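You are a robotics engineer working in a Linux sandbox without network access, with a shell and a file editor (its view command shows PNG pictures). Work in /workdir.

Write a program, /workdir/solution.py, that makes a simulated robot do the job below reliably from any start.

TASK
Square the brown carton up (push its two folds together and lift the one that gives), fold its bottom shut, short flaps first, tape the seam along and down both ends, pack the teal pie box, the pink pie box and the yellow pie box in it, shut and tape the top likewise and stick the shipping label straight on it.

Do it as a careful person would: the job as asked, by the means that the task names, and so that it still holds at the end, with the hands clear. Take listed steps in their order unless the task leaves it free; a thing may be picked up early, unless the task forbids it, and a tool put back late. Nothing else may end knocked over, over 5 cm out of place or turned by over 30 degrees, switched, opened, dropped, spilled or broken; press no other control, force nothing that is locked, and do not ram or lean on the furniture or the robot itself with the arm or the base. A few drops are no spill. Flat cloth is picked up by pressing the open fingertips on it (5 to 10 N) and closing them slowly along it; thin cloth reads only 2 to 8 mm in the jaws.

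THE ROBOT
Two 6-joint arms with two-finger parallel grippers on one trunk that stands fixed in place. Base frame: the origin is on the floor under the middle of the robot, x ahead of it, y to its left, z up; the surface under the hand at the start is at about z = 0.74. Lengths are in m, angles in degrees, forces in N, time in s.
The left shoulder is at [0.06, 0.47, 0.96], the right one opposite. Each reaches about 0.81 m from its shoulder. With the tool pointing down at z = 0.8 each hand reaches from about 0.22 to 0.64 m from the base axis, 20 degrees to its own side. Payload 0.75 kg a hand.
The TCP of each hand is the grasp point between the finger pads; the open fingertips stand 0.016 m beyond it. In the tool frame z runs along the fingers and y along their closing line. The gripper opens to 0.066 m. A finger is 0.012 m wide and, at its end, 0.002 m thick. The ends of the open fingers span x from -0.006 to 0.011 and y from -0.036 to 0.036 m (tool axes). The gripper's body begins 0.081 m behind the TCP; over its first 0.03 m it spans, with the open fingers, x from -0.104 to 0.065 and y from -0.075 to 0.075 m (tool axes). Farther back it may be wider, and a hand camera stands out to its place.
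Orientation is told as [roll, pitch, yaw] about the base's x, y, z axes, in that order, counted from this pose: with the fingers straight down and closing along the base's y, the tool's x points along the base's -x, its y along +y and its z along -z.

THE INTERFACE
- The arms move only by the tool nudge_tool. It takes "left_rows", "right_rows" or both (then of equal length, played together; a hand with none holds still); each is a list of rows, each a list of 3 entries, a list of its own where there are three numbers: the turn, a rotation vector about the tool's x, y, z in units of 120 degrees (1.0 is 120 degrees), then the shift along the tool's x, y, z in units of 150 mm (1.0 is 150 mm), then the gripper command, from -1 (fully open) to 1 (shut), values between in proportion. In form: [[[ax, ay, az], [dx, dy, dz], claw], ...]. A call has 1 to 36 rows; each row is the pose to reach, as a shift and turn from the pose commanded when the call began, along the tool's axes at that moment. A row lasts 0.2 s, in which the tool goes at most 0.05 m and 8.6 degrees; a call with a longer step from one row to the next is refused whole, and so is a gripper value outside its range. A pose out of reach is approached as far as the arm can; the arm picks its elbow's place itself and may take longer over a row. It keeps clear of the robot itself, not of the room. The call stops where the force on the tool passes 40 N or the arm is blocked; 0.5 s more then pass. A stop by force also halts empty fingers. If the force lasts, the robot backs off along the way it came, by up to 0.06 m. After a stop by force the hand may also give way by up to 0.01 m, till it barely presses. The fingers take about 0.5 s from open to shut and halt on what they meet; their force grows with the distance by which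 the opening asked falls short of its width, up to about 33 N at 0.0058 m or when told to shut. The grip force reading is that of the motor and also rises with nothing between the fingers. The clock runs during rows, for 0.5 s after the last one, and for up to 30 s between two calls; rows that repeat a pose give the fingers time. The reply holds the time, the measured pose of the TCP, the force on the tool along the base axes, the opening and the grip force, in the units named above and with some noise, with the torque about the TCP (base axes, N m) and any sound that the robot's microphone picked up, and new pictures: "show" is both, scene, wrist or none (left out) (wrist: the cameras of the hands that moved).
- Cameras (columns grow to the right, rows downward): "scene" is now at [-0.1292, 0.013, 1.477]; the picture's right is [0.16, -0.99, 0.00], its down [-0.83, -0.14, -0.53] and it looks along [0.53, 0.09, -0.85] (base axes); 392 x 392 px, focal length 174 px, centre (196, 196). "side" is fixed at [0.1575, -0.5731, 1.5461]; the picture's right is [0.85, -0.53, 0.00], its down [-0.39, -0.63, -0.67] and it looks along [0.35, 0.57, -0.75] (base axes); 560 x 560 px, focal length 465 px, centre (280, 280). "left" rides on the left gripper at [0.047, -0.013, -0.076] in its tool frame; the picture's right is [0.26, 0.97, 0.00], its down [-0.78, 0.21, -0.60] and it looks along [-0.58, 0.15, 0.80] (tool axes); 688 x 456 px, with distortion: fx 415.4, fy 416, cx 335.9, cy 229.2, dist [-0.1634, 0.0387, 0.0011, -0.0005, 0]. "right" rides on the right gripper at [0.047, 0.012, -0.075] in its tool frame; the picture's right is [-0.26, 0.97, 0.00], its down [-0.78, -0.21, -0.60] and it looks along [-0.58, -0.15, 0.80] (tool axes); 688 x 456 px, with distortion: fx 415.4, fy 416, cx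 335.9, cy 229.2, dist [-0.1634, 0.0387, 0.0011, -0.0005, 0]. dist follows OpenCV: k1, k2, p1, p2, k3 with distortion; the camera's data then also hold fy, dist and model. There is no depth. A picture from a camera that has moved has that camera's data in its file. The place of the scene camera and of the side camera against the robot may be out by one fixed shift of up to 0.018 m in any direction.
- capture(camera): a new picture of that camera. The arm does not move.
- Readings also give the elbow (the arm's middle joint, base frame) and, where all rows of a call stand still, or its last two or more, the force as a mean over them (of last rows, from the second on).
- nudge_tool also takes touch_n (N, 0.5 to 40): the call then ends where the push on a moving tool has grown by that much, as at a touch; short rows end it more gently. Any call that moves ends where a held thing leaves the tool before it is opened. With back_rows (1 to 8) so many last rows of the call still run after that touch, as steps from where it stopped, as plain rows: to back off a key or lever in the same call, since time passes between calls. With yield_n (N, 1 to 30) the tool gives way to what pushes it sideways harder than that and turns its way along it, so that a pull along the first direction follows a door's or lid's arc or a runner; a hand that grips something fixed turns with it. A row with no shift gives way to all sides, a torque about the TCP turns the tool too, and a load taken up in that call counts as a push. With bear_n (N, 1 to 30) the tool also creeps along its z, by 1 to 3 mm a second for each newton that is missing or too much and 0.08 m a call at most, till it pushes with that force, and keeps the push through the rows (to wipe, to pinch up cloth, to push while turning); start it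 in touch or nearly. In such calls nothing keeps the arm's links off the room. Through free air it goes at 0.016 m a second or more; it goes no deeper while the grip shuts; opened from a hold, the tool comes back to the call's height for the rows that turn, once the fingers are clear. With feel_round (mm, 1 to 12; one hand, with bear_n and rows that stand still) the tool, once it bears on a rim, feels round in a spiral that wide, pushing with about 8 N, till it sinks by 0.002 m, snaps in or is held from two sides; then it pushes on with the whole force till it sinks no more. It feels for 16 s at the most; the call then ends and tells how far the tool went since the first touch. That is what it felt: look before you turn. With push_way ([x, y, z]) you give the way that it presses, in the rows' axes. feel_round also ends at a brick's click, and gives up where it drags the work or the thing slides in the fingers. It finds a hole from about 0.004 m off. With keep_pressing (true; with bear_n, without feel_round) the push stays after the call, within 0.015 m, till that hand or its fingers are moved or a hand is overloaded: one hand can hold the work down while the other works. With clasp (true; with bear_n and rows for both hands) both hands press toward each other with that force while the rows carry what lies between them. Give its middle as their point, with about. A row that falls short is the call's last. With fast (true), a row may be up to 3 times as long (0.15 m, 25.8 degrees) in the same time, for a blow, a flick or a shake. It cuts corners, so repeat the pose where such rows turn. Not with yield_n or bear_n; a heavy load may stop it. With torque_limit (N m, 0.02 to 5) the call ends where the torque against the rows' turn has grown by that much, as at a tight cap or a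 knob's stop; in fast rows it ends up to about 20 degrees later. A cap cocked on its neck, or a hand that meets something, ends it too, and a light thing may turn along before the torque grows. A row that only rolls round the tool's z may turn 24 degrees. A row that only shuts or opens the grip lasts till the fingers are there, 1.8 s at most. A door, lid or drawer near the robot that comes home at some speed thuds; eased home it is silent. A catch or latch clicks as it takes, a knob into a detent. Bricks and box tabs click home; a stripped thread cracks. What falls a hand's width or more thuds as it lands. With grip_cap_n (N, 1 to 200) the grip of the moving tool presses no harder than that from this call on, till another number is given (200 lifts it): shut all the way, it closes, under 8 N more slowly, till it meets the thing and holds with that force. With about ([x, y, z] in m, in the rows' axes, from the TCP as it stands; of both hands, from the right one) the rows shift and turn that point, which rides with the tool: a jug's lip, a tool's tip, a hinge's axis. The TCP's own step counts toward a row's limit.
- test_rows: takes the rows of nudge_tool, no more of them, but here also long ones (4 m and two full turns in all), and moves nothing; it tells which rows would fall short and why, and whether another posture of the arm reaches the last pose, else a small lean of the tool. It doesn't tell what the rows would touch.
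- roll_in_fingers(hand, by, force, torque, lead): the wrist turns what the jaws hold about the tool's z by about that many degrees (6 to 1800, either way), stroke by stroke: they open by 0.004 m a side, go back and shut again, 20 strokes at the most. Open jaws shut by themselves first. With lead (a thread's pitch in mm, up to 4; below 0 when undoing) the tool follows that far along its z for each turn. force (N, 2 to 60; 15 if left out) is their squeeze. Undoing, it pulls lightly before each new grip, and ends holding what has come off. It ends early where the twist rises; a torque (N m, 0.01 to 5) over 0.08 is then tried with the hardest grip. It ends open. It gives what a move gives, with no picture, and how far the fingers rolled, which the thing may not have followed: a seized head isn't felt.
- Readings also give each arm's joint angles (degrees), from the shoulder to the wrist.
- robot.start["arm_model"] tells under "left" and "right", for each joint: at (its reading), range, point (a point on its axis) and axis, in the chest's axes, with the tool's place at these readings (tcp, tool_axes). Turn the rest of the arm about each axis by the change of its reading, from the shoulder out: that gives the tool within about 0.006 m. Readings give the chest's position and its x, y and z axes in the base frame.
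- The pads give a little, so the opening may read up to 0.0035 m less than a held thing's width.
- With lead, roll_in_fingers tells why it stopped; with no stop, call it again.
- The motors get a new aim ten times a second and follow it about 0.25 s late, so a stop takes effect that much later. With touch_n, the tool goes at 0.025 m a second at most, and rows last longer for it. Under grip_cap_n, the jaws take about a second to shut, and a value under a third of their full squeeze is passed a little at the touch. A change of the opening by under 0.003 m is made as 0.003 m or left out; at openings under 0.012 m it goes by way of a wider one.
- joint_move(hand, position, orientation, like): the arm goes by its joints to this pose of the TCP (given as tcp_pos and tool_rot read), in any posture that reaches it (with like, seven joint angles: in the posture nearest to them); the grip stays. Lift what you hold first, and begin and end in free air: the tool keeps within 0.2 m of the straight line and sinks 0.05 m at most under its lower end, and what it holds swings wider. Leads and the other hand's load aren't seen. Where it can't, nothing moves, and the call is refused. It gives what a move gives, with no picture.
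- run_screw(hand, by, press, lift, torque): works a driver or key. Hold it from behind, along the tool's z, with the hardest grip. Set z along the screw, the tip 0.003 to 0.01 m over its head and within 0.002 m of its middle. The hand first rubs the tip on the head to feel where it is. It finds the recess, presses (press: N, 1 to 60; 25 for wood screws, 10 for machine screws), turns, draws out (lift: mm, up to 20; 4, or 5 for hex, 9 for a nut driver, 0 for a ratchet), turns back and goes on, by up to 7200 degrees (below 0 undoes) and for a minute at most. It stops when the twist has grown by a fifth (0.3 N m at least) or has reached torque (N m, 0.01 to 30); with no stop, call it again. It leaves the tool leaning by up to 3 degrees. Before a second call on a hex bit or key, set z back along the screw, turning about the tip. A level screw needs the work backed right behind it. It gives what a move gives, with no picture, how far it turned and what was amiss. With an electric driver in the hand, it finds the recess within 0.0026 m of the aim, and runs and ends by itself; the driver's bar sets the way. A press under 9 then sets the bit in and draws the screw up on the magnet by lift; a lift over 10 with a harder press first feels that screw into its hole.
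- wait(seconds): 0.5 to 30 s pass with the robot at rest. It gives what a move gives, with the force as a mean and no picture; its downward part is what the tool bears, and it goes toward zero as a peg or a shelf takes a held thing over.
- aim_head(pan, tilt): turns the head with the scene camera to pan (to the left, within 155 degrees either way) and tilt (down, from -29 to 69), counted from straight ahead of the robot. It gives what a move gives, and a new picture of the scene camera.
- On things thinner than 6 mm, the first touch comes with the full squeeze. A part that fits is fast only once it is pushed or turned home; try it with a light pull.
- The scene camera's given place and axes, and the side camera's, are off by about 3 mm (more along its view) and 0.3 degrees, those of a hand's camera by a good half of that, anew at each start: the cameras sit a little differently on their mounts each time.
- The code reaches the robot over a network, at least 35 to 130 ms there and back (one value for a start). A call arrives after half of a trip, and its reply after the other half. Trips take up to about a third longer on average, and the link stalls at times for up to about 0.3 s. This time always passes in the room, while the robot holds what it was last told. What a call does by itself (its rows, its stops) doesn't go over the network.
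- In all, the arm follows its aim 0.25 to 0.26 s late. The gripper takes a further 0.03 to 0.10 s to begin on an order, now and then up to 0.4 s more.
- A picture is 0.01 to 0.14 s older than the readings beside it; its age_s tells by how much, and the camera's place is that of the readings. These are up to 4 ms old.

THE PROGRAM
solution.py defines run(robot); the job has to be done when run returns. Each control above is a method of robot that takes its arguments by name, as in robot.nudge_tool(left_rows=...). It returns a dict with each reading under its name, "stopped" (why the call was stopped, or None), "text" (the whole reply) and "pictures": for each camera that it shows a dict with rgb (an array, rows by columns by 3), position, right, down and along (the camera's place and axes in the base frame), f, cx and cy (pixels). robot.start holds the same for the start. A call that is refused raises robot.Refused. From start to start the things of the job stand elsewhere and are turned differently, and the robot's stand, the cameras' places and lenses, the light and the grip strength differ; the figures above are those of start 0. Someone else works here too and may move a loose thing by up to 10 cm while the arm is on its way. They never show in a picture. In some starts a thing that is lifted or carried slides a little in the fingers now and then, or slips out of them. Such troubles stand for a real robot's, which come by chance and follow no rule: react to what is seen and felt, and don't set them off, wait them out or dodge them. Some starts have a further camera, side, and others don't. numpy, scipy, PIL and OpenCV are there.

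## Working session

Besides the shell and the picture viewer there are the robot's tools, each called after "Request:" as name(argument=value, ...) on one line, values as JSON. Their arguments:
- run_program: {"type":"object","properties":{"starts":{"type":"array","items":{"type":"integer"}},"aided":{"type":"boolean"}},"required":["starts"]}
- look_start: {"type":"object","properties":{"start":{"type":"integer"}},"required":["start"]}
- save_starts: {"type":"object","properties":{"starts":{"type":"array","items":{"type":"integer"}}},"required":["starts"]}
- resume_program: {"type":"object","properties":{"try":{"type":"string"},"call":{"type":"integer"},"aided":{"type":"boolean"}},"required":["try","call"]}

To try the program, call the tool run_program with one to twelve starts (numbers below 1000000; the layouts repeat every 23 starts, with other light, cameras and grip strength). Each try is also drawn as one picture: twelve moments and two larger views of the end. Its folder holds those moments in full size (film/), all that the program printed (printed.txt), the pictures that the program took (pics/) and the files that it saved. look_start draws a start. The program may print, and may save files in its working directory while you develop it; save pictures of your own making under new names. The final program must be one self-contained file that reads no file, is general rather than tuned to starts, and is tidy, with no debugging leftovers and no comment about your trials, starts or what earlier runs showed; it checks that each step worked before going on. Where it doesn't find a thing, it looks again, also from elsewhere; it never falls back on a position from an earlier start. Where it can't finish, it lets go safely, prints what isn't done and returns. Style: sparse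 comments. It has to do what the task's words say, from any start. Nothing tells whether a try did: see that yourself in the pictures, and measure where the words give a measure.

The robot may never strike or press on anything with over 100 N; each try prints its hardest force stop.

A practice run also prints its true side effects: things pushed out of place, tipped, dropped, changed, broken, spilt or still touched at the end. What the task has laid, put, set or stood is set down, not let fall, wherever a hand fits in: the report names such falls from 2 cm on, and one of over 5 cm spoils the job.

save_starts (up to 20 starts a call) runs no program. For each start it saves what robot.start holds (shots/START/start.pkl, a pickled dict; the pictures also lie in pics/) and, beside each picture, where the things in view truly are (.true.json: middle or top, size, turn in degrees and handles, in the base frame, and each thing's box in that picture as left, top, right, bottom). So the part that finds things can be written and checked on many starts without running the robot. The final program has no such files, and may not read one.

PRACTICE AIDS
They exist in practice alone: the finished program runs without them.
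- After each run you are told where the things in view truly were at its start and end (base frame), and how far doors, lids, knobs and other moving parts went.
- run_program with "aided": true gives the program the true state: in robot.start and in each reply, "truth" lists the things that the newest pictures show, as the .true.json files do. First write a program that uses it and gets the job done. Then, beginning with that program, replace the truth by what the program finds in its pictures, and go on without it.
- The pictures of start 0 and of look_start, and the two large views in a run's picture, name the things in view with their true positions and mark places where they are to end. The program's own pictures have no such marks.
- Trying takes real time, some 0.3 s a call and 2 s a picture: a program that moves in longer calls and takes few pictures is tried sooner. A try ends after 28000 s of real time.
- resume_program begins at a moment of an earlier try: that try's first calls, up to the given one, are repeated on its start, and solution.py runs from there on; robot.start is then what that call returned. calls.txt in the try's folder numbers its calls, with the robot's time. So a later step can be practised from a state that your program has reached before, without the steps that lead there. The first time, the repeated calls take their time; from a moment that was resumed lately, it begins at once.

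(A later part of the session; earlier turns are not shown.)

```bash
cd /workdir; cat dev/base.py dev/kin.py dev/vis.py dev/bot3.py
```

```text
import numpy as np, cv2, json, time, pickle
from scipy.spatial.transform import Rotation as Rot
np.set_printoptions(precision=4, suppress=True, linewidth=200)
R0 = np.diag([-1.0, 1.0, -1.0])
def rpy(r, p, y):
    return Rot.from_euler('xyz', [r, p, y], degrees=True).as_matrix() @ R0
def to_rpy(R):
    return Rot.from_matrix(R @ R0).as_euler('xyz', degrees=True)
def rv(R):
    return Rot.from_matrix(R).as_rotvec()
def ex(v):
    return Rot.from_rotvec(v).as_matrix()
def unit(v):
    v = np.asarray(v, float); return v / np.linalg.norm(v)
def axes(z, y):
    z = unit(z); y = np.asarray(y, float); y = unit(y - z * (y @ z))
    return np.column_stack([np.cross(y, z), y, z])
H = ('left', 'right')
def cam_pose(h, at, dirn, dist, up):
    c = np.array([0.047, -0.013 if h == 'left' else 0.012, -0.076]); sg = 1 if h == 'left' else -1
    al = unit([-0.58, 0.15 * sg, 0.80]); ri = unit([0.26 * sg, 0.97, 0]); ri = unit(ri - al * (ri @ al)); dn = np.cross(al, ri)
    a = unit(dirn); d = -np.array(up, float); d = unit(d - a * (d @ a)); r = np.cross(d, a)
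    R = np.column_stack([r, d, a]) @ np.column_stack([ri, dn, al]).T
    return np.array(at) - a * dist - R @ c, R
def rz(t): c, s = np.cos(t), np.sin(t); return np.array([[c, -s, 0], [s, c, 0], [0, 0, 1]])
def ry(t): c, s = np.cos(t), np.sin(t); return np.array([[c, 0, s], [0, 1, 0], [-s, 0, c]])
def rx(t): c, s = np.cos(t), np.sin(t); return np.array([[1, 0, 0], [0, c, -s], [0, s, c]])
def q6(q): return np.radians(np.array(q)[[0, 1, 3, 4, 5, 6]])
def wrap(a): return (a + np.pi) % (2 * np.pi) - np.pi
class Arm:
    def __init__(s, m, chest=(0, 0, 0.96)):
        s.rng = q6(m['range']); s.sg = np.sign(m['axis'][0][2]); s.sh = np.array(m['point'][1]) + chest
        s.up = np.array([0.05955, 0, 0.3]); s.fore = 0.3; s.hand = 0.1998
    def fk(s, q, full=False):
        A = rz(s.sg * q[0]) @ ry(q[1]); el = s.sh + A @ s.up
        B = A @ ry(q[2]); w = el + B[:, 2] * s.fore
        R = B @ rz(s.sg * q[3]) @ ry(q[4]) @ rz(s.sg * q[5])
        p = w + R[:, 2] * s.hand
        return (p, R, el, w) if full else (p, R)
    def joints(s, q):
        _, R, el, w = s.fk(q, True); A = rz(s.sg * q[0]); C = A @ ry(q[1] + q[2]) @ rz(s.sg * q[3])
        return np.array([s.sg * A[:, 2], A[:, 1], A[:, 1], s.sg * C[:, 2], C[:, 1], s.sg * R[:, 2]]), np.array([s.sh, s.sh, el, w, w, w])
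    def ik(s, p, R, near):
        """Returns the joints and the margin to the nearest limit (rad; below 0 when out of reach)."""
        d = p - R[:, 2] * s.hand - s.sh; r = np.hypot(d[0], d[1]); L = np.hypot(r, d[2])
        a = np.linalg.norm(s.up); bend = np.arctan2(s.up[0], s.up[2])
        c = (L * L - a * a - s.fore ** 2) / (2 * a * s.fore); e = np.arccos(np.clip(c, -1, 1))
        az = np.arctan2(d[1], d[0])
        q2 = np.arctan2(r, d[2]) - np.arctan2(s.fore * np.sin(e), a + s.fore * np.cos(e)) - bend; q3 = e + bend
        W = (rz(az) @ ry(q2 + q3)).T @ R
        q5 = np.arccos(np.clip(W[2, 2], -1, 1)); best = None
        for f in (1, -1):
            q4 = np.arctan2(f * W[1, 2], f * W[0, 2]); V = (rz(q4) @ ry(f * q5)).T @ W
            q = np.array([s.sg * az, q2, q3, s.sg * q4, f * q5, s.sg * np.arctan2(V[1, 0], V[0, 0])])
            q[[3, 5]] = near[[3, 5]] + wrap(q[[3, 5]] - near[[3, 5]])
            k = np.abs(q - near)[3:].sum()
            if best is None or k < best[0]: best = (k, q)
        q = best[1]
        return q, min((q - s.rng[:, 0]).min(), (s.rng[:, 1] - q).min(), e if c < 1 else (1 - c) * 5)
class Cam:
    """Pinhole camera with OpenCV distortion; R's columns are right, down, along."""
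    def __init__(s, pic):
        s.p = np.array(pic['position'], float)
        u, _, vt = np.linalg.svd(np.column_stack([pic['right'], pic['down'], pic['along']])); s.R = u @ vt
        s.f = np.array([pic['f'], pic.get('fy', pic['f'])]); s.c = np.array([pic['cx'], pic['cy']]) - 0.5
        s.d = np.array(pic['dist'], float) if pic.get('dist') is not None else np.zeros(5)
        s.rgb = pic['rgb']
    def pix(s, X):
        z = np.maximum(X[..., 2:], 1e-3); x = X[..., :2] / z
        r2 = np.minimum((x ** 2).sum(-1, keepdims=True), 2.0); k1, k2, p1, p2, k3 = s.d
        a, b = x[..., :1], x[..., 1:]
        t = np.concatenate([2 * p1 * a * b + p2 * (r2 + 2 * a * a), p1 * (r2 + 2 * b * b) + 2 * p2 * a * b], -1)
        return (x * (1 + r2 * (k1 + r2 * (k2 + r2 * k3))) + t) * s.f + s.c
    def proj(s, P):
        return s.pix((np.asarray(P, float) - s.p) @ s.R)
    def ray(s, uv):
        uv = np.asarray(uv, float); x = (uv - s.c) / s.f
        for _ in range(12):
            x = x + (uv - s.pix(np.concatenate([x, np.ones_like(x[..., :1])], -1))) / s.f
        return np.concatenate([x, np.ones_like(x[..., :1])], -1) @ s.R.T
    def on(s, uv, z):
        r = s.ray(uv); return s.p + r * ((z - s.p[2]) / r[..., 2:])
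def bil(img, uv):
    m = uv.astype(np.float32); sh = m.shape[:-1]; m = m.reshape(-1, m.shape[-2], 2)
    o = cv2.remap(img, m[..., 0], m[..., 1], cv2.INTER_LINEAR, borderMode=cv2.BORDER_REPLICATE)
    return o.reshape(sh + img.shape[2:])
DRY = globals().get('DRY', False)
LOG = open('log.txt', 'w')
def log(*a):
    print(*a, file=LOG, flush=True)
DQ = {'left': [-0.39, -0.03, -0.22, -0.22, 1.79, 1.26], 'right': [0.57, 0.32, -0.4, -1.32, 0.01, -2.37]}
CM = {'left': [-2.7, 1.4, 0.3], 'right': [-1.8, -0.2, 0]}
STIFF = np.array([50, 143, 166, 30, 37, 20.0])
DEAD = np.radians([0.16, 0.33, 0.27, 0.13, 0.14, 0.12])
Z = np.array([0, 0, 1.0])
O3 = np.zeros(3)
def op(w): return float(np.clip(1 - 2 * w / 0.066, -1, 1))
class Hand:
    at = O3
    firm = False
    def __init__(s, name, start):
        s.name = name; s.arm = Arm(start['arm_model'][name])
        s.dq = np.radians(DQ[name]); s.mount = np.array(CM[name]) / 1000
        s.note(start); s.q = s.qm + s.dq; s.cmd = s.raw
        s.way = np.zeros(6); s.bias = np.zeros(6); s.w = 0.066; s.F = O3; s.load = 0.0; s.load_at = O3
    def note(s, r):
        n = s.name; s.raw = np.array(r[n + '_tcp_pos']), rpy(*r[n + '_tool_rot'])
        s.qm = s.arm.ik(*s.raw, q6(r[n + '_joint angles']))[0] if abs(r[n + '_joint angles'][5]) > 15 else q6(r[n + '_joint angles'])
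        s.p, s.R = s.arm.fk(s.qm + s.dq); s.width = r[n + '_width']; s.force = np.array(r[n + '_wrist_force']); s.grip = r[n + '_grasp_force']
    @property
    def aim(s): return s.arm.fk(s.q)
    def give(s, q, F):
        p, R, el, w = s.arm.fk(q, True); ax, at = s.arm.joints(q)
        def tq(pt, f, n): return np.where(np.arange(6) < n, (np.cross(pt - at, f) * ax).sum(1), 0)
        g = 0.42 * 9.81 * Z
        t = tq(s.arm.sh + 0.88 * (el - s.arm.sh), 0.79 * g, 2) + tq(el + 0.62 * (w - el), 0.74 * g, 3) + tq(w + 0.45 * (p - w), 0.54 * g, 6)
        return (t + tq(p + R @ s.at, F, 6) + tq(p + R @ s.load_at, s.load * Z, 6)) / STIFF
    def excess(s):
        """The force beyond the planned one that explains how far the joints trail."""
        A = np.column_stack([s.give(s.q, e) - s.give(s.q, O3) for e in np.eye(3)]); W = 1 / DEAD
        return np.linalg.lstsq(A * W[:, None], (s.q - s.qm - s.dq) * W, rcond=None)[0]
    def order(s, q):
        g = s.give(q, s.F)
        if s.firm and abs(g[0]) > 0.002: s.way[0] = np.sign(g[0])
        return q - s.dq + g + 0.95 * (DEAD + 0.42 * abs(g)) * s.way + s.bias
class Bot:
    n = 0
    def __init__(s, robot, state=None):
        s.r = robot; s.last = robot.start
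        if state: s.__dict__.update(state)
        else: s.h = {h: Hand(h, robot.start) for h in H}
        globals()['BOT'] = s
        s.L, s.R = s.h['left'], s.h['right']; s.note(robot.start); s.n -= 1
    def note(s, r):
        s.last = r; s.n += 1
        for h in s.h.values(): h.note(r)
        return r
    def jmove(s, name, p, R, then=(), near=None):
        h = s.h[name]; q = solve(h, p, R, then) if near is None else h.arm.ik(np.array(p), R, np.r_[0, 0, 0, near])[0]; h.way = np.sign(q - h.q); h.bias = np.zeros(6); h.F = O3
        qc = h.order(q); cp, cR = h.arm.fk(qc)
        s.note(s.r.joint_move(hand=name, position=cp.tolist(), orientation=to_rpy(cR).tolist(), like=np.insert(np.degrees(qc), 2, 0).tolist()))
        h.q = q; h.cmd = (cp, cR)
        if s.last.get('stopped'): log('JSTOP', s.last['stopped'])
    def play(s, paths, **kw):
        """paths: for each hand a list of (position, rotation, opening, force) or (joints, opening, force)."""
        n = max(len(p) for p in paths.values()); Q = {}; QQ = {a: [] for a in paths}
        for name, path in paths.items():
            h = s.h[name]; Q[name] = [np.r_[h.arm.ik(*h.cmd, h.q)[0], h.w]]
            for it in path + path[-1:] * (n - len(path)):
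                if len(it) == 4:
                    q, m = h.arm.ik(it[0], it[1], h.q)
                    if m < -0.3 and not DRY: raise RuntimeError(('UNREACH', name, it[0], m))
                    if m < 0 and not DRY: log('UNREACH', name, it[0].round(3), to_rpy(it[1]).round(), round(m, 3), np.degrees(q).round())
                else: q = it[0]
                h.way = np.clip(h.way + (q - h.q) / 0.002, -1, 1); h.q, h.w, h.F = q, it[-2], np.array(it[-1], float)
                QQ[name].append((q, h.w)); Q[name].append(np.r_[h.order(q), h.w])
        rows = []
        if DRY: s.r.check(s, QQ, n)
        for i in range(n):
            k = 1
            while True:
                P = {a: [(*s.h[a].arm.fk(v[:6]), Q[a][i + 1][6]) for v in np.linspace(Q[a][i], Q[a][i + 1], k + 1)] for a in Q}
                if all(np.linalg.norm(u[0] - v[0]) < 0.048 and np.linalg.norm(rv(u[1].T @ v[1])) < 0.145 for p in P.values() for u, v in zip(p, p[1:])) and all(abs(Q[a][i + 1] - Q[a][i]).max() < 0.25 * k for a in Q): break
                k += 1
            if k > 3: log('JUMP', i, k, [np.degrees(Q[a][i + 1][:6]).round() for a in Q])
            rows += [{a: P[a][j] for a in Q} for j in range(1, k + 1)]
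        for i in range(0, len(rows), 36):
            part = rows[i:i + 36]; args = {}
            for a in Q:
                cp, cR = s.h[a].cmd
                args[a + '_rows'] = [[(np.degrees(rv(cR.T @ r[a][1])) / 120).tolist(), (cR.T @ (r[a][0] - cp) / 0.15).tolist(), op(r[a][2])] for r in part]
                s.h[a].cmd = part[-1][a][:2]
            r = s.note(s.r.nudge_tool(**args, **kw))
            extra = [l for l in r['text'].split('\n') if l and not l.startswith(('left', 'right', 'chest', 'head', 't:', 'pictures', 'stop'))]
            if extra and not extra[0].startswith('heard: rip'): log('TEXT', extra)
            if r['stopped']:
                log('STOP', r['stopped'])
                for a in Q:
                    h = s.h[a]; h.q = h.qm + h.dq; h.cmd = h.arm.fk(h.qm + h.give(h.q, O3)); h.way = h.way * 0; h.bias = h.bias * 0
                return False
        return True
    def go(s, step=0.035, turn=7, hold=0, kw={}, **t):
        """Straight lines; each target is a dict with any of p, R, w, F."""
        n = 1; T = {}
        for a, v in t.items():
            h = s.h[a]; cp, cR = h.aim
            p = np.array(v.get('p', cp), float) + v.get('by', O3); R = v.get('R', cR)
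            T[a] = (cp, cR, p, rv(cR.T @ R), v.get('w', h.w), h.F, np.array(v.get('F', h.F), float))
            n = max(n, int(np.ceil(np.linalg.norm(p - cp) / step)), int(np.ceil(np.degrees(np.linalg.norm(T[a][3])) / turn)), int(np.ceil(np.linalg.norm(T[a][6] - h.F) / 2)))
        ks = list(np.arange(1, n + 1) / n) + [1] * hold
        return s.play({a: [(cp + (p - cp) * k, cR @ ex(w * k), c, f0 + (f1 - f0) * k) for k in ks] for a, (cp, cR, p, w, c, f0, f1) in T.items()}, **kw)
    def jgo(s, **t):
        Q = {a: solve(s.h[a], v['p'], v['R'], v.get('then', ())) for a, v in t.items()}
        n = max(int(np.ceil(abs(Q[a] - s.h[a].q).max() / 0.1)) for a in t) + 1
        return s.play({a: [(q, v.get('w', s.h[a].w), O3) for q in np.linspace(s.h[a].q, Q[a], n + 1)[1:]] for a, v in t.items()})
    def settle(s, *names, tol=0.0015, tries=3):
        for _ in range(tries):
            todo = [a for a in names if np.linalg.norm(s.h[a].p - s.h[a].aim[0]) > tol]
            if not todo: break
            for a in todo:
                h = s.h[a]; e = h.q - h.dq - h.qm; big = abs(e) > 0.0015
                h.bias = h.bias + e * big * (h.way * np.sign(e) > 0.9); h.way = np.where(big, np.sign(e), h.way)
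            s.play({a: [(s.h[a].q, s.h[a].w, s.h[a].F)] * 2 for a in todo})
    def wait(s, t): s.note(s.r.wait(seconds=t))
    def cap(s, cam, tag=None):
        r = s.last = s.r.capture(camera=cam); s.n += 1; c = Cam(r['pictures'][cam])
        if cam in H:
            h = s.h[cam]; D = h.R @ h.raw[1].T; c.p = h.p + D @ (c.p - h.raw[0]) + h.R @ h.mount; c.R = D @ c.R
        if tag:
            pickle.dump((c.__dict__, r.get('truth'), {a: (h.p, h.R) for a, h in s.h.items()}), open('%s.pkl' % tag, 'wb'))
        return c
    def show(s, tag, hs=H, q=False):
        for a in hs:
            h = s.h[a]; cp, cR = h.aim
            log(tag, 'c%d' % s.n, a[0], 'p', h.p.round(3), 'dp', ((h.p - cp) * 1000).round(1), 'dq', np.degrees(h.qm + h.dq - h.q).round(1), 'F', h.force.round(), 'w', h.width, *(('q', np.degrees(h.qm).round().astype(int)) if q else ()))
    def truth(s, *keys):
        for t in s.last.get('truth', []):
            if any(k in t['name'] for k in keys):
                log('  T', t['name'].replace('brown carton', 'C'), *[t[k] for k in ('centre', 'top', 'now') if k in t], *['%s %s' % (k, t[k]) for k in ('yaw', 'tilt') if k in t])
def solve(h, p, R, then=()):
    """The posture with most room to the limits that is near the present one."""
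    best = None
    for n4 in (-1.5, 0, 1.5):
        for n5 in (-1, 1):
            for n6 in (-2, 0, 2):
                q, m = h.arm.ik(np.array(p, float), R, np.array([0, 0, 0, n4, n5, n6]))
                u = q; room = lambda u: min((u - h.arm.rng[:, 0])[3:].min(), (h.arm.rng[:, 1] - u)[3:].min()); r = room(q)
                for d in then: u = h.arm.ik(d['p'], d['R'], u)[0]; r = min(r, room(u))
                k = np.abs(q - h.q).sum() + 30 * max(0, 0.4 - r) + 2 * max(0, abs(q[3]) - 1.6)
                if best is None or k < best[0]: best = (k, q, m)
    if best[2] < 0: log('UNREACH', h.name, p, to_rpy(R).round(), best[2])
    return best[1]
def keep(b, name):
    log('KEEP', name, 'call', b.n)
    pickle.dump({'n': b.n, 'h': {a: {k: v for k, v in h.__dict__.items() if k != 'arm'} for a, h in b.h.items()}}, open(name + '.state', 'wb'))
def restore(robot, run, name):
    import glob
    st = pickle.load(open(glob.glob('/workdir/runs/%03d_*/%s.state' % (run, name))[0], 'rb')); am = pickle.load(open('/workdir/shots/22/start.pkl', 'rb'))['arm_model']
    for a, d in st['h'].items():
        h = st['h'][a] = Hand.__new__(Hand); h.__dict__.update(d); h.arm = Arm(am[a])
    if DRY:
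        for a, h in st['h'].items():
            qc = h.order(h.q); robot.joint_move(a, h.cmd[0].tolist(), to_rpy(h.cmd[1]).tolist(), np.insert(np.degrees(qc), 2, 0).tolist())
        robot.start = robot.d
    return Bot(robot, st)
def ang(b, tag=''):
    T = {t['name'].replace('brown carton', '').strip(): t for t in b.last.get('truth', [])}
    s = ' '.join('%s=%.0f' % (''.join(w[0] for w in k.split()), t['now']) for k, t in sorted(T.items()) if 'now' in t and abs(t['now']) > 2.5)
    c = T.get('')
    log('   ', tag, s, *((c['centre'], c['yaw'], c['tilt']) if c else ()))
    return T
def tip(p, R, y=0.0, x=0.0, **k):
    return dict(p=np.array(p, float) - R @ [x, y, 0.017], R=R, **k)
def hd(a): return np.array([np.cos(np.radians(a)), np.sin(np.radians(a)), 0])
def lean(t,az,wide=False,sg=1):
    t=np.radians(t); d=hd(az); return axes(d*np.sin(t)-Z*np.cos(t),sg*(np.cross(Z,d) if wide else d*np.cos(t)+Z*np.sin(t)))
def row(d,F=O3): return (d['p'],d['R'],d['w'],d.get('F',F))
```

```bash
cd /workdir; cat dev/st.py
```

```text
def things(b,cams=('side',)):
    T={}
    for c in cams:
        b.cap(c); T.update({t['name'].replace('brown carton', '').strip(): t for t in b.last.get('truth', [])})
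    return T
def straddle(W,A,th,w=None):
    t=np.radians(th); w=w or float(np.interp(th,[30,90],[0.036,0.06]))
    D=(w/2-0.0035/np.cos(t/2))/np.tan(t/2)
    R=A@lean(90-th/2,90,sg=1)
    return dict(p=W(0,0.21+0.15*np.cos(t),0.0035+0.15*np.sin(t))+R[:,2]*(D-0.017),R=R,w=w)
def frame(c,yaw):
    e,n=hd(yaw),hd(yaw+90); o=np.r_[c[:2],0.74]-0.105*e
    return (lambda x,s,h: o+n*x+e*s+Z*h), rz(np.radians(yaw+90))
def tp(b,tag,a='left'):
    h=b.h[a]; log(tag,'tip',((h.p+h.R[:,2]*0.017)*1000).round(1),'F',h.force.round())
def crack(b,c,yaw,top=105):
    W,A=frame(c,yaw); RL=A@lean(48,-3,sg=-1); RR=A@lean(45,90,sg=1); w=0.06; X=-0.065; S=0.125
    b.jmove('left',tip(W(-0.125,S,0.10),RL)['p'],RL); b.jmove('right',tip(W(X,0.375,0.08),RR,-w/2)['p'],RR)
    b.go(left=tip(W(-0.133,S,0.025),RL,w=0), right=tip(W(X,0.375,0.025),RR,-w/2,w=w))
    b.go(left=tip(W(-0.133,S,0.007),RL), right=tip(W(X,0.375,0.002),RR,-w/2),step=0.006,hold=1); tp(b,'a'); b.settle('left',tol=0.001); tp(b,'a')
    for x in (-0.129,-0.125,-0.121):
        b.go(left=tip(W(x,S,0.007),RL),step=0.002,hold=1); tp(b,'b'); b.settle('left',tries=1)
    b.go(left=tip(W(-0.12,S,0.004),RL,F=A@[1,0,-8]),step=0.002,hold=1); tp(b,'press')
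    b.go(right=tip(W(X,0.352,0.002),RR,-w/2),step=0.004)
    def P(a):
        r=np.interp(a,[0,30],[0.142,0.132]); a=np.radians(a)
        return tip(W(X,0.21+r*np.cos(a)+0.0035*np.sin(a),0.0035+r*np.sin(a)-0.0035*np.cos(a)),RR,-w/2,w=w)
    b.play({'right':[row(P(t)) for t in np.r_[np.linspace(1,top,21),np.linspace(top-5,38,10)]]}); tp(b,'held')
    b.go(right=dict(by=A@[0,-0.05,0.0]),left=dict(F=O3,by=A@[-0.005,0,0.008])); b.go(left=dict(by=A@[-0.01,0.03,0.08]))
def square(b,c,yaw,th,shift,top=152):
    W,A=frame(c,yaw); RL=A@lean(25,-90,True,1); t=np.radians(th); s0=0.014/np.tan(t)-0.005
    b.go(right=dict(by=A@[0.065,-shift,0.07]),left=dict(by=[0,0.05,0.08]))
    b.jgo(left=tip(W(0,-0.015,0.09),RL,w=0.06)); b.go(left=tip(W(0,-0.012,0.014),RL,x=-0.004),step=0.02)
    RL=A@lean(50,-90,True,1)
    b.go(left=tip(W(0,s0+shift,0.016),RL,x=-0.004),step=0.012); b.show('shift',['left'],q=True)
    T=things(b); ang(b); c,yaw=T['']['centre'],T['']['yaw']; W,A=frame(c,yaw)
    s=straddle(W,A,th); b.go(right=dict(s,p=s['p']-s['R'][:,2]*0.05,w=0.06)); b.go(right=s,step=0.01)
    ts=np.linspace(th,92,12); rr=[straddle(W,A,t) for t in ts]
    b.play({'right':[row(d,1.5*d['R'][:,2]) for d in rr],'left':[row(tip(W(0,0.014/np.tan(np.radians(t))-0.004,0.016),RL,x=-0.004,w=0.06)) for t in ts]}); b.show('92'); b.cap('side'); ang(b)
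    b.go(right=dict(F=[0,0,-4])); b.go(left=dict(by=A@[0,0.04,0.03])); b.go(left=dict(by=A@[-0.1,0.12,0.12])); ang(b)
    b.play({'right':[row(straddle(W,A,t),Z*-np.interp(t,[92,130],[4,1.5])) for t in np.linspace(92,top,13)]}); b.show('top',['right']); b.cap('side'); ang(b)
    b.play({'right':[row(straddle(W,A,t),Z*-np.interp(t,[92,130],[0,1])) for t in np.linspace(top,88,13)]}); ang(b)
    b.go(right=dict(by=A@[0,-0.04,0.04],F=O3)); b.cap('side'); ang(b)
def pose(b,cams=('side','scene'),dry=None):
    if DRY: return dry
    T=things(b,cams); g=lambda k: np.array(T[k]['centre'])
    # model positions in the carton frame, with shear
    th=np.radians(np.mean([T[k]['now'] for k in('left wall','right wall') if k in T] or [180-T['back wall']['now']])); e=np.array([-np.cos(th),np.sin(th),0])
    M={'':-0.0765*e,'back wall':0.0765*e,'left wall':np.array([0.1067,0,0]),'right wall':np.array([-0.1067,0,0])}
    A,B=[],[]
    for k,m in M.items():
        if k in T: A.append(m); B.append(g(k))
        for end,sg in (('top',1),('bottom',-1)):
            f=(k.split()[0] if k else 'front')+' %s flap'%end
            if f in T:
                an=np.radians(T[f]['now']); n=unit(m*[0,1,0]) if k in('','back wall') else np.sign(m[0])*np.array([np.sin(th),np.cos(th),0])
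                h=0.0505 if k in('','back wall') else 0.0465
                A.append(m+Z*sg*(h+0.038*np.cos(an))-n*0.038*np.sin(an)); B.append(g(f))
    A,B=np.array(A),np.array(B); r,res=Rot.align_vectors(B-B.mean(0),A-A.mean(0)); R=r.as_matrix(); c=B.mean(0)-R@A.mean(0)
    log('   pose',c,'a',R[:,0].round(2),'c',R[:,2].round(2),'th',np.degrees(th).round(),'res',round(res,4),' '.join('%s=%.0f'%(''.join(w[0] for w in k.split()),t['now']) for k,t in sorted(T.items()) if 'flap' in k and abs(t['now'])>2.5))
    return c,R,np.degrees(th)
def clasp_tool(c,R,sg,al,gap=0,F=0,up=1,off=O3):
    N=sg*R[:,0]; al=np.radians(al); z=-(N*np.cos(al)+R[:,1]*np.sin(al)); x=-up*R[:,1]; x=unit(x-z*(x@z))
    T=np.column_stack([x,np.cross(z,x),z]); reach=max(-(T@[u,0,0.017])@N for u in(-0.004,0.006))
    return dict(p=c+R@off+N*(0.1085+gap+reach)+(T[:,2]*0.017-N*(N@T[:,2])*0.017)*-1,R=T,w=0.064,F=-N*F)
def carry(b,keys,F=3.5,up=1,off=O3):
    P={'left':[],'right':[]}
    for (c0,R0_,a0),(c1,R1,a1) in zip(keys,keys[1:]):
        w=rv(R1@R0_.T); n=int(max(np.linalg.norm(c1-c0)/0.015,np.degrees(np.linalg.norm(w))/4,np.abs(np.subtract(a1,a0)).max()/5))+1
        for k in np.arange(1,n+1)/n:
            for i,(h,sg) in enumerate((('left',1),('right',-1))):
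                P[h].append(row(d:=clasp_tool(c0+(c1-c0)*k,ex(w*k)@R0_,sg,a0[i]+(a1[i]-a0[i])*k,0,F,up,off)))
    return b.play(P)
def both(c,R,al,**k): return dict(left=clasp_tool(c,R,1,al[0],**k),right=clasp_tool(c,R,-1,al[1],**k))
def standing(psi,inv): return np.column_stack([hd(psi),hd(psi-90 if inv else psi+90),-Z if inv else Z])
def pinch_tool(hinge,R,beta=0,deep=0.025,sg=1,w=0):
    """R: carton axes; the flap on the +b wall's bottom edge, bent outward by beta."""
    z=ex(R[:,0]*np.radians(beta))@R[:,2]; T=axes(z,sg*np.cross(z,R[:,0]))
    return dict(p=hinge-z*(0.076-deep),R=T,w=w)
def path(keys,f,step=0.02,turn=5):
    out=[]
    for k0,k1 in zip(keys,keys[1:]):
        k0,k1=np.array(k0,float),np.array(k1,float); a,c=f(*k0),f(*k1)
        n=int(max(np.linalg.norm(a['p']-c['p'])/step,np.degrees(np.linalg.norm(rv(a['R'].T@c['R'])))/turn))+1
        out+=[f(*(k0+(k1-k0)*k)) for k in np.arange(1,n+1)/n]
    return out
def tumble(b,c,R,th,c2,psi,sg,lam=16):
    hinge=c+R@[-0.075*np.cos(np.radians(th)),0.0767,-0.0505]+R[:,0]*0.075*np.cos(np.radians(th)); y0=np.degrees(np.arctan2(R[1,0],R[0,0])); R2=standing(psi,True); h2=c2+R2@[0,0.0767,-0.0505]
    def f(x,y,z,yaw,phi):
        d=pinch_tool(np.array([x,y,z]),ex(hd(yaw)*np.radians(phi))@np.column_stack([hd(yaw),Z,hd(yaw-90)]),sg=sg,deep=0.02)
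        z=d['R'][:,2]; d['R']=axes(z+hd(yaw)*np.tan(np.radians(lam)),d['R'][:,1]); return d
    up=lambda t: 0.757+0.156*np.cos(np.radians(t))+0.177*np.sin(np.radians(t))
    K=[(*hinge,y0,0),(*hinge+Z*0.02,y0,0)]+[(*(hinge+(h2-hinge)*(t/90)**2)[:2],up(t),y0+(psi-y0)*t/90,t) for t in range(15,91,15)]
    K2=[K[-1],(*h2[:2],0.927,psi,92),(*h2[:2],0.917,psi,90)]
    P,P2=path(K,f),path(K2,f); d=f(*K[0]); z=d['R'][:,2]
    b.jmove('right',d['p']-z*0.07+Z*0.08,d['R'],then=P+P2); b.go(right=dict(p=d['p']-z*0.06,w=0.04)); b.go(right=dict(p=d['p']),step=0.015); b.go(right=dict(w=0),hold=3); b.show('pinch',['right'],q=True); pose(b,('side',))
    b.R.load=0.8; b.play({'right':[row(d) for d in P]}); b.show('hang',['right'],q=True); pose(b,('side',))
    b.play({'right':[row(d) for d in P2]}); b.R.load=0; b.show('down',['right'],q=True)
def sflap(o,psi,sg,th,r,L,side=0,gap=0,F=0,flip=1,off=0):
    """Closed tips on the outside of the short flap at the sg end."""
    a=sg*hd(psi); t=np.radians(th); d=-a*np.sin(t)+Z*np.cos(t); n=a*np.cos(t)+Z*np.sin(t)
    R=lean(L,psi+(180 if sg>0 else 0),False,flip); hx=unit(R[:,0]*[1,1,0]); R=ex(np.cross(Z,hx)*np.radians(side))@R
    return tip(o+a*0.105-Z*0.004+d*r+n*(0.0034+0.002+gap)+hx*off,R,w=0,F=-n*F)
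def lflap(o,psi,sg,th,r,L,gap=0,F=0,w=0.04,s=0,az=0):
    a=sg*hd(psi-90); t=np.radians(th); d=-a*np.sin(t)+Z*np.cos(t); n=a*np.cos(t)+Z*np.sin(t)
    R=lean(L,psi-90+az+(180 if sg>0 else 0),True,1)
    return tip(o+hd(psi)*s+a*0.075+d*r+n*(0.0034+0.003+gap),R,w=w,F=-n*F)
def top_of(b,dry,inv):
    c,R,th=pose(b,dry=dry); assert abs(R[2,2])>0.99; psi=np.degrees(np.arctan2(R[1,0],R[0,0]))%180
    return c+Z*0.0505,psi,th
def hold_tool(o,psi,sg,s,lam,flip,w=0,deep=0.02,up=0):
    """Pinch on the long flap at the sg side (+1: hd(psi-90)); lam leans the tool toward +a."""
    R=axes(-Z-hd(psi)*np.tan(np.radians(lam)),flip*hd(psi-90))
    return dict(p=o+hd(psi)*s+sg*hd(psi-90)*0.0767+Z*(0.076-deep+up),R=R,w=w)
def world(o,psi,*ang): globals()['WORLD']=(o,psi,ang) if o is not None else None
def twist(o,psi,sg,th,lam=55,flip=1,w=0,back=0,F=0,s=0.085,r=0.055):
    """Pinch on the left end of the long flap at the sg side (+1: far), folded by th."""
    a=hd(psi); n=sg*hd(psi-90); t=np.radians(th); l=np.radians(lam); d=Z*np.cos(t)-n*np.sin(t); m=n*np.cos(t)+Z*np.sin(t)
    R=axes(-d*np.cos(l)-a*np.sin(l),flip*sg*m)
    return dict(p=o+n*0.075+a*s+d*r+m*0.0017-R[:,2]*back,R=R,w=w,F=-Z*F)
def lay(o,psi,h,ln=46.5,roll=20,s=0.055,off=0.015,F=0):
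    R=ex(-hd(psi)*np.radians(roll))@lean(ln,psi,False,1)
    return tip(o+hd(psi)*s+hd(psi-90)*off+Z*h,R,x=0.006,w=0,F=-Z*F)
def press(o,psi,sg,th,r,s,lam=35,w=0,F=0,gap=0,flip=1,side=0):
    """Tips on the outside of the long flap at the sg side; the tool leans toward +a, the jaws open across the seam."""
    a=hd(psi); n=sg*hd(psi-90); t=np.radians(th); d=Z*np.cos(t)-n*np.sin(t); m=n*np.cos(t)+Z*np.sin(t)
    R=ex(a*np.radians(side))@lean(lam,psi+180,True,flip)
    return tip(o+n*0.075+a*s+d*r+m*(0.0034+0.003+gap),R,w=w,F=-Z*F)
def gunR(psi, phi):
    M = hd(psi); f = np.radians(phi)
    u = -Z * np.cos(f) - M * np.sin(f); v = -Z * np.sin(f) + M * np.cos(f)
    return np.column_stack([u, -v, np.cross(Z, M)])
def gun_grip(o,yaw,L,roll,u=-0.19,back=0,w=0.045):
    G=rz(np.radians(yaw)); R=G@rx(np.radians(roll))@rpy(0,-L,0)@rz(np.pi)
    return dict(p=np.array(o)+G@[u,0.033,-0.002]-R[:,2]*back,R=R,w=w)
def rpress(o,psi,th,off,s,w=0,F=0,lam=25):
    """Tips from above at the height of the edge of a long flap folded by th."""
    return tip(o+hd(psi)*s+hd(psi-90)*off+Z*(0.0034+0.002+(0.075-abs(off)-w/2)/np.tan(np.radians(th))),lean(lam,psi,True,RF),w=w,F=-Z*F)
RF=1
def gun_truth(b,cams=('right',)):
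    if DRY: return np.array([0.6415,-0.52,0.773]),0
    t=things(b,cams)['red tape gun']; log('gun',t['centre'],t['yaw'],t['tilt'],t['handles'])
    return np.array(t['centre'])+rz(np.radians(t['yaw']))@[0.1425,-0.05,0],t['yaw']
def sweep(o,psi,th,s=0.05,w=0.034,lam=45,F=0,gap=0,up=0):
    """The near finger's tip on the outside of the near long flap; the far finger ends on the far flap."""
    n=hd(psi+90); t=np.radians(th); d=Z*np.cos(t)-n*np.sin(t); m=n*np.cos(t)+Z*np.sin(t); R=lean(lam,psi+180,True,-1)
    return tip(o+n*(0.075-w/2)+hd(psi)*s+d*(0.075-w/2)+m*(0.0034+gap)+Z*(0.004+up),R,w=w,F=-m*F)
def gun_in_hand(b,cams=('side',)):
    h=b.R
    if DRY: return rpy(0,-60,0)@rz(np.pi),np.array([-0.19,0.033,-0.002])
    t=things(b,cams)['red tape gun']; c,k=np.array(t['centre']),np.array(t['handles'][0]); w=-h.R[:,1]; u=unit(c-k-w*((c-k)@w)); G=np.column_stack([u,w,np.cross(u,w)]); o=c+G@[0.1425,-0.05,0]
    GR,GP=G.T@h.R,G.T@(h.p-o); log('inhand','roller',o.round(4),'GP',GP.round(4),'pitch',np.degrees(np.arcsin(GR[0,2])).round(1),'wchk',round((c-k)@w,4),t['yaw'],t['tilt'])
    return GR,GP
def gun_seen(b):
    if DRY: return np.array([0.6415,-0.52,0.773]),0
    c=b.cap('right','gun'); log([t['name'] for t in b.last.get('truth',[])]); f=c.rgb.astype(float); m=((f[...,0]>1.9*f[...,1])&(f[...,1]<1.25*f[...,2])&(f[...,0]>45)).astype(np.uint8)
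    m=cv2.morphologyEx(m,cv2.MORPH_CLOSE,np.ones((5,5),np.uint8)); C=sorted(cv2.findContours(m,cv2.RETR_EXTERNAL,cv2.CHAIN_APPROX_NONE)[0],key=cv2.contourArea)[::-1][:2]
    hub=cv2.minAreaRect((c.on(C[0][:,0],0.799)[:,:2]*1000).astype(np.float32)); han=cv2.minAreaRect((c.on(C[1][:,0],0.780)[:,:2]*1000).astype(np.float32)); log('hub',np.round(hub[:2],1),'handle',np.round(han[:2],1),round(han[2],1))
    p,k=np.array(hub[0])/1000,np.array(han[0])/1000; yaw=np.degrees(np.arctan2(*(p-k)[::-1]))-12.2; o=np.r_[k,0.773]+rz(np.radians(yaw))@[0.2295,-0.033,0]; log('gun',o,yaw)
    return o,yaw
GR,GP=rpy(0,-62.1,0)@rz(np.pi),np.array([-0.2087,0.0337,0.0107])
def roller(b,o,psi,tag):
    h=b.R; G=h.R@GR.T; d=h.p-G@GP-o; log(tag,'c%d'%b.n,'s,off,h',(np.array([d@hd(psi),d@hd(psi-90),d[2]])*1000).round(1),'phi',np.degrees(np.arctan2(-G[:,0]@hd(psi),-G[2,0])).round(1),'F',np.round([h.force@hd(psi),h.force@hd(psi-90),h.force[2]]),'L',b.L.force.round())
def rolled(o,psi,s,h,f,Fs=0,Fd=0):
    G=gunR(psi,f); return dict(p=o+hd(psi)*s+Z*h+G@GP,R=G@GR,w=0,F=hd(psi)*Fs-Z*Fd)
def inhand(b,tag):
    if DRY: return GR,GP
    h=b.R; T=things(b)
    if 'red tape gun' not in T: T=things(b,('scene',))
    if 'red tape gun' not in T: log(tag,'no gun'); return GR,GP
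    t=T['red tape gun']; c,k=np.array(t['centre']),np.array(t['handles'][0]); w=-h.R[:,1]; u=unit(c-k-w*((c-k)@w)); G=np.column_stack([u,w,np.cross(u,w)]); o=c+G@[0.1425,-0.05,0]
    A,B=G.T@h.R,G.T@(h.p-o); log(tag,'c%d'%b.n,'GP',(B*1000).round(1),'pitch',np.degrees(np.arctan2(A[0,2],-A[2,2])).round(1),'wchk',round((c-k)@w*1000,1),'tilt',t['tilt'],'w',h.width)
    return A,B
def steady(o,psi,s=0.02,off=0.058,lam=55,up=0,F=0,flip=1,w=0.05):
    return tip(o+hd(psi)*s+hd(psi-90)*off+Z*(0.007+up),lean(lam,psi+90,True,flip),w=w,F=-Z*F)
def track(t):
    """Roller centre (s, h), normal and tangent at arc length t from the middle of the seam."""
    sg=1 if t>=0 else -1; e=abs(t)-0.1084; a=np.clip(e/0.012,0,np.pi/2); n=np.array([sg*np.sin(a),np.cos(a)])
    return np.array([sg*min(abs(t),0.1084),0.0034-max(0,e-0.006*np.pi)])+0.012*n,n,np.array([n[1],-n[0]])
TS=np.arange(-0.22,0.22,0.001); TP=np.array([track(t)[0] for t in TS])
def where(b,o,psi):
    h=b.R; d=h.p-h.R@GR.T@GP-o; v=np.array([d@hd(psi),d[2]]); t=TS[np.argmin(np.linalg.norm(TP-v,axis=1))]
    return t,(v-track(t)[0])@track(t)[1],d@hd(psi-90)
def roll(b,o,psi,t0,t1,phi,Fn,Ft=4,step=0.025,each=None):
    h=b.R; h.at=GR.T@-GP; V=lambda v: hd(psi)*v[0]+Z*v[1]; Fl=0; t=t0
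    def K(t,Ft,Fl):
        c,n,g=track(t); d=rolled(o,psi,*c,phi(t)); d['F']=-V(n)*Fn(t)+V(g)*Ft+hd(psi-90)*Fl; return row(d)
    for _ in range(30):
        tn=min(t+(step if abs(abs(t+0.005)-0.115)>0.03 else step/2),t1)
        b.play({'right':[K(x,Ft,Fl) for x in np.linspace(t,tn,5)[1:]]}); t=tn
        m,gap,off=where(b,o,psi); e=h.excess(); c,n,g=track(t)
        log('roll c%d t %.0f m %.0f gap %.1f off %.1f Ft %.1f Fl %.1f ex n,t,l'%(b.n,t*1e3,m*1e3,gap*1e3,off*1e3,Ft,Fl),np.round([-e@V(n),e@V(g),e@hd(psi-90)],1),heard(b),h.width)
        Ft=np.clip(Ft+0.7*e@V(g),0,12); Fl=np.clip(Fl+0.5*e@hd(psi-90),-3,3)
        if each: each(t)
        if t>=t1 and (m>t1-0.006 or DRY): break
    return Ft
def heard(b): return ''.join(l[7:] for l in b.last['text'].split('\n') if l.startswith('heard'))
def wall_tool(c,psi,sg,phi,al,flip,w,gap=0,F=0):
    """Tips on the long wall at the sg side (+1: far) of a carton that is turned by phi about that wall's normal."""
    N=sg*hd(psi-90); A=ex(hd(psi-90)*np.radians(phi)); al=np.radians(al); R=axes(-N*np.cos(al)-A@Z*np.sin(al),flip*A@hd(psi))
    x=-0.004 if R[:,0]@N>0 else 0.006; x*=min(1,abs(al)/0.15)
    return tip(c+N*(0.0784+gap),R,x=x,w=w,F=-N*F)
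def flip_pose(x,y,z,psi,phi,al,gap=0,F=0):
    c=np.array([x,y,z]); N=hd(psi-90); R=lean(55,275,True,1)
    return dict(left=tip(c+N*(0.0784+0.002+gap),R,x=-0.004,w=0,F=-N*F),right=wall_tool(c,psi,-1,phi,al,-1,0.06,gap,F))
def path2(keys,f,step=0.02,turn=5):
    out={'left':[],'right':[]}
    for k0,k1 in zip(keys,keys[1:]):
        k0,k1=np.array(k0,float),np.array(k1,float); a,c=f(*k0),f(*k1)
        n=int(max(max(np.linalg.norm(a[h]['p']-c[h]['p'])/step,np.degrees(np.linalg.norm(rv(a[h]['R'].T@c[h]['R'])))/turn) for h in a))+1
        for k in np.arange(1,n+1)/n:
            for h,d in f(*(k0+(k1-k0)*k)).items(): out[h].append(d)
    return {h:v for h,v in out.items() if v}
def trace(h,P):
    best=None
    for n4 in (-1.5,0,1.5):
        for n5 in (-1,1):
            for n6 in (-2,0,2):
                q=np.array([0,0,0,n4,n5,n6]); Q=[]; M=9
                for d in P: q,m=h.arm.ik(d['p'],d['R'],q); Q.append(q); M=min(M,m,abs(q[4]))
                if best is None or M>best[0]: best=(M,np.degrees(Q))
    return best
def vee(x,y,z,az,phi,al,gap=0,F=0,fl=1,fr=1):
    """Both open grippers round opposite upright edges; az is the line from the right hand to the left one."""
    c=np.array([x,y,z]); A=ex(hd(az)*np.radians(phi)); al=np.radians(al); out={}
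    for h,sg,f in (('left',1,fl),('right',-1,fr)):
        N=sg*hd(az); R=axes(-N*np.cos(al)-A@Z*np.sin(al),f*A@hd(az+90)); x_=(-0.004 if R[:,0]@N>0 else 0.006)*min(1,abs(al)/0.15)
        out[h]=tip(c+N*(0.105+gap),R,x=x_,w=0.066,F=-N*F)
    return out
```

```bash
cd /workdir; ls runs/054_start22 runs/054_start22/film; cat dev/e40.py; cat dev/e24.py; cat /tmp/p.py; cat dev/dry.py
```

```text
runs/054_start22:
P.state
calls.txt
film
film.png
log.txt
pics
printed.txt
solution.py

runs/054_start22/film:
00_313s.png
01_313s.png
02_313s.png
03_313s.png
04_313s.png
05_333s.png
06_333s.png
07_333s.png
08_333s.png
09_346s.png
10_346s.png
11_346s.png
def run(robot):
    b=restore(robot,49,'D'); o,psi,th=top_of(b,(np.array([0.385,-0.127,0.8665]),standing(148,True),88),True); F=5; world(o,psi,90,90,90,90); b.L.firm=b.R.firm=True
    x,y,az=0.385,-0.11,100; V=lambda *k: vee(*k,fl=-1,fr=-1)
    K=[(*o[:2],.828,psi-28,0,33,0,F),(*o[:2],.85,psi-28,0,30,0,F),(x,y,.93,az,0,10,0,F),(x,y,.93,az,-90,0,0,F),(x,y,.93,az,-180,-10,0,F),(x,y,.85,az,-180,-35,0,F),(x,y,.83,az,-180,-35,0,F)]
    P=path2(K,V); d=V(*K[0][:6],0.014)
    for h in H: b.jmove(h,d[h]["p"]+Z*0.13,d[h]['R'],then=P[h])
    b.go(**d); b.go(**V(*K[0][:6],0.004),step=0.015); b.settle(*H); b.go(**V(*K[0]),hold=2); b.show('clasp',q=True); world(None,0)
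    for i in range(len(K)-1):
        b.play({h:[row(d) for d in v] for h,v in path2(K[i:i+2],V,0.01,4).items()}); b.show(str(i)); c=pose(b,('side','scene') if i==2 else ('side',),dry=(np.array(K[i+1][:3]),))[0]
        assert np.linalg.norm(c-K[i+1][:3])<0.055
    b.go(**V(*K[-1][:6]),hold=1); b.go(**V(*K[-1][:6],0.05)); b.go(left=dict(by=Z*0.12),right=dict(by=Z*0.1)); pose(b); b.L.firm=b.R.firm=False; keep(b,'P')
def run(robot):
    b = restore(robot,33,'short')
    b.go(left=dict(by=[-0.02,0.04,0.06])); b.go(right=dict(w=0.02),hold=1); b.go(right=dict(by=[0,-0.03,0.05]))
    o,psi,th=top_of(b,(np.array([0.403,-0.136,0.8665]),standing(90,True),87),True); a=hd(psi)
    g=lambda **k: hold_tool(o,psi,-1,0.065,30,1,**k)
    b.jgo(left=g(w=0.03,up=0.06)); b.go(left=g(w=0.03)); b.go(left=g(),hold=2); b.show('hold',['left'],q=True); p0=b.L.p.copy()
    f=lambda t,gap=0,F=0: sflap(o+(b.L.p-p0)*[1,1,0],psi,-1,t,np.interp(t,[0,50,100,135],[0.066,0.066,0.045,0.035]),np.interp(t,[0,60,130],[30,25,16]),np.interp(t,[70,120],[0,12]),gap,F,1,np.interp(t,[70,115],[0.035,-0.015]))
    d=f(0,0.03); b.go(right=dict(d,p=d['p']+Z*0.045)); b.go(right=d); b.show('at',q=True); t0=0
    for top,F in ((20,2.5),(40,4.5),(70,4),(90,1),(115,0),(138,0)):
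        b.play({'right':[row(f(t,0,4)) for t in np.linspace(t0,top,5)],'left':[(b.L.q,0,-a*F)]}); b.show(str(top)); c,R,th=pose(b,('side',),dry=(0,0,90)); t0=top
        assert abs(th-90)<20
    b.play({'right':[row(f(t,0,0)) for t in np.arange(top,40,-8.0)]}); b.go(left=dict(w=0.03),hold=1); b.go(left=dict(by=[0,0.12,0.06]),right=dict(by=Z*0.07))
    o,psi,th=top_of(b,(np.array([0.403,-0.136,0.8665]),standing(90,True),87),True); keep(b,'two')
    g=lambda x,y,psi,**k: hold_tool(np.array([x,y,0.917]),psi,-1,0,0,-1,**k)
    b.jgo(right=g(*o[:2],psi,w=0.03,up=0.06)); b.go(right=g(*o[:2],psi,w=0.03)); b.go(right=g(*o[:2],psi),hold=2); b.show('hold',['right'],q=True)
    b.play({'right':[row(d) for d in path([(*o[:2],psi),(0.39,-0.128,148)],g)]}); b.go(right=dict(w=0.03),hold=1); b.go(right=dict(by=Z*0.06))
    o,psi,th=top_of(b,(np.array([0.39,-0.128,0.8665]),standing(148,True),87),True); keep(b,'set')
    S={'left':1,'right':-1}; f=lambda h,t,gap=0,F=0: lflap(o,psi,S[h],t,0.062,45,gap,F,*((0,0.03,45) if h=='left' else (0.04,-0.02,0)))
    d={h:f(h,0,0.03) for h in H}; b.jgo(**{h:dict(d[h],p=d[h]['p']+Z*0.05) for h in H}); b.go(**d); b.show('at',q=True); t0=0
    for top in (10,25,45,70,90):
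        b.play({h:[row(f(h,t,0,min(6,2+t/8))) for t in np.linspace(t0,top,5)] for h in H}); b.show(str(top)); pose(b,('side',)); t0=top
    keep(b,'long')
exec(''.join(open('/workdir/dev/%s.py'%f).read() for f in('base','kin','geo')))
Z=np.array([0,0,1.]); o=np.array([0,0,0.8428]); P=parts('left',0.054)
def R_(lam,tilt): return ex([0,np.radians(-tilt),0])@axes([0,-np.sin(np.radians(lam)),-np.cos(np.radians(lam))],[1,0,0])
def clear(tip,R):
    out={}
    for k,X in P.items():
        W=tip+(X-[0,0,0.017])@R.T; out[k]=min(box_gap((W-c)@A,lo,np.add(hi,[0,0,0.05])).min() for c,A,lo,hi in pl.values())
    return out
for sp in (-25,-35,-45):
  pl=plates(o,0,(0,0,sp,0))
  for s,tilt,z in ((0,0,0.768),(0.02,0,0.77),(0.056,25,0.778),(0.05,18,0.776)):
    best=max((min(clear(np.array([s,y,z]),R_(l,tilt)).values()),l,y) for l in range(0,30,3) for y in np.arange(-0.045,0.01,0.004))
    print(sp,s,tilt,z,np.round(best,4),{k:round(v*1e3) for k,v in clear(np.array([s,best[2],z]),R_(best[1],tilt)).items()})
# dry run of solution.py with an ideal robot
import pickle,sys,os,copy,numpy as np,warnings,traceback
warnings.simplefilter('ignore')
os.makedirs('/tmp/dry',exist_ok=True); src=open('/workdir/solution.py').read(); st=pickle.load(open('/workdir/shots/%s/start.pkl'%(sys.argv[1] if len(sys.argv)>1 else 22),'rb')); os.chdir('/tmp/dry')
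G={'DRY':True}; exec(compile(src,'solution.py','exec'),G); K={'np':np}; exec(''.join(open('/workdir/dev/%s.py'%f).read() for f in('base','kin','geo')),K)
HH=('left','right')
class Fake:
    class Refused(Exception): pass
    def __init__(s):
        st['truth']=eval(open('/workdir/dev/drytruth.txt').read()); s.start=st; s.d=dict(st); s.d['text']=''; s.arm={h:K['Arm'](st['arm_model'][h]) for h in HH}; s.n=0
    def check(s,b,QQ,n):
        worst={}
        def bad(key,v,lim):
            if v<lim: worst[key]=min(worst.get(key,9),round(float(v),3))
        for h in HH:
            arm=s.arm[h]
            for q,w in QQ.get(h,[]):
                bad(h[0]+'lim',min((q-arm.rng[:,0]).min(),(arm.rng[:,1]-q).min()),0.1); bad(h[0]+'straight',q[2]-0.196,0.3); bad(h[0]+'sing',abs(q[4]),0.12)
                for e,v in K['gaps'](arm,h,q,w).items(): bad(h[0]+e,v,-0.003 if e=='table' else 0.003)
        W=G.get('WORLD')
        for h in QQ if W else ():
            for i,(q,w) in enumerate(QQ[h]):
                p,R=s.arm[h].fk(q); pl=K['plates'](W[0],W[1],[np.linspace(*t,n)[i] if isinstance(t,tuple) else t for t in W[2]])
                for pn,P in K['parts'](h,w).items():
                    if pn=='tip': continue
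                    for e,(o,A,lo,hi) in pl.items(): bad(h[0]+':'+pn+'/'+e,K['box_gap']((p+P@R.T-o)@A,lo,hi).min(),0.006)
        for i in range(n): bad('arms',K['apart'](*[K['limb'](s.arm[h],h,*(QQ[h][i] if h in QQ else (b.h[h].q,b.h[h].w))) for h in HH]),0.02)
        if worst:
            ln=[f for f in traceback.extract_stack() if f.filename=='solution.py' and f.name not in('play','go','jgo','settle')][-2:]
            print(ln[-1].name,'c%d'%b.n,src.split('\n')[ln[-1].lineno-1].strip()[:30],'|',' '.join('%s %.0f'%(k,v*1000) for k,v in worst.items()))
    def nudge_tool(s,**k):
        d=s.d=dict(s.d)
        for h in HH:
            if h+'_rows' not in k: continue
            p0=np.array(d[h+'_tcp_pos']); R0=K['rpy'](*d[h+'_tool_rot']); q=K['q6'](d[h+'_joint angles'])
            for i,(a,t,c) in enumerate(k[h+'_rows']):
                p=p0+R0@np.array(t)*.15; R=R0@K['ex'](np.radians(np.array(a)*120)); q,m=s.arm[h].ik(p,R,q)
            b=G['BOT'].h[h]; q=b.q-b.dq; p,R=s.arm[h].fk(q)
            d[h+'_tcp_pos']=p.tolist(); d[h+'_tool_rot']=K['to_rpy'](R).tolist(); d[h+'_joint angles']=np.degrees(np.insert(q,2,0)).tolist()
        return d
    def joint_move(s,hand,position,orientation,like):
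        d=s.d=dict(s.d); d[hand+'_tcp_pos']=position; d[hand+'_tool_rot']=orientation; d[hand+'_joint angles']=like; return d
    def capture(s,camera): return s.d
    def wait(s,seconds): return s.d
    def aim_head(s,pan,tilt): return s.d
G['DRYSHOW']=1; G['run'](Fake())
os.system('grep -E "UNREACH|JUMP" log.txt | head -4')
```

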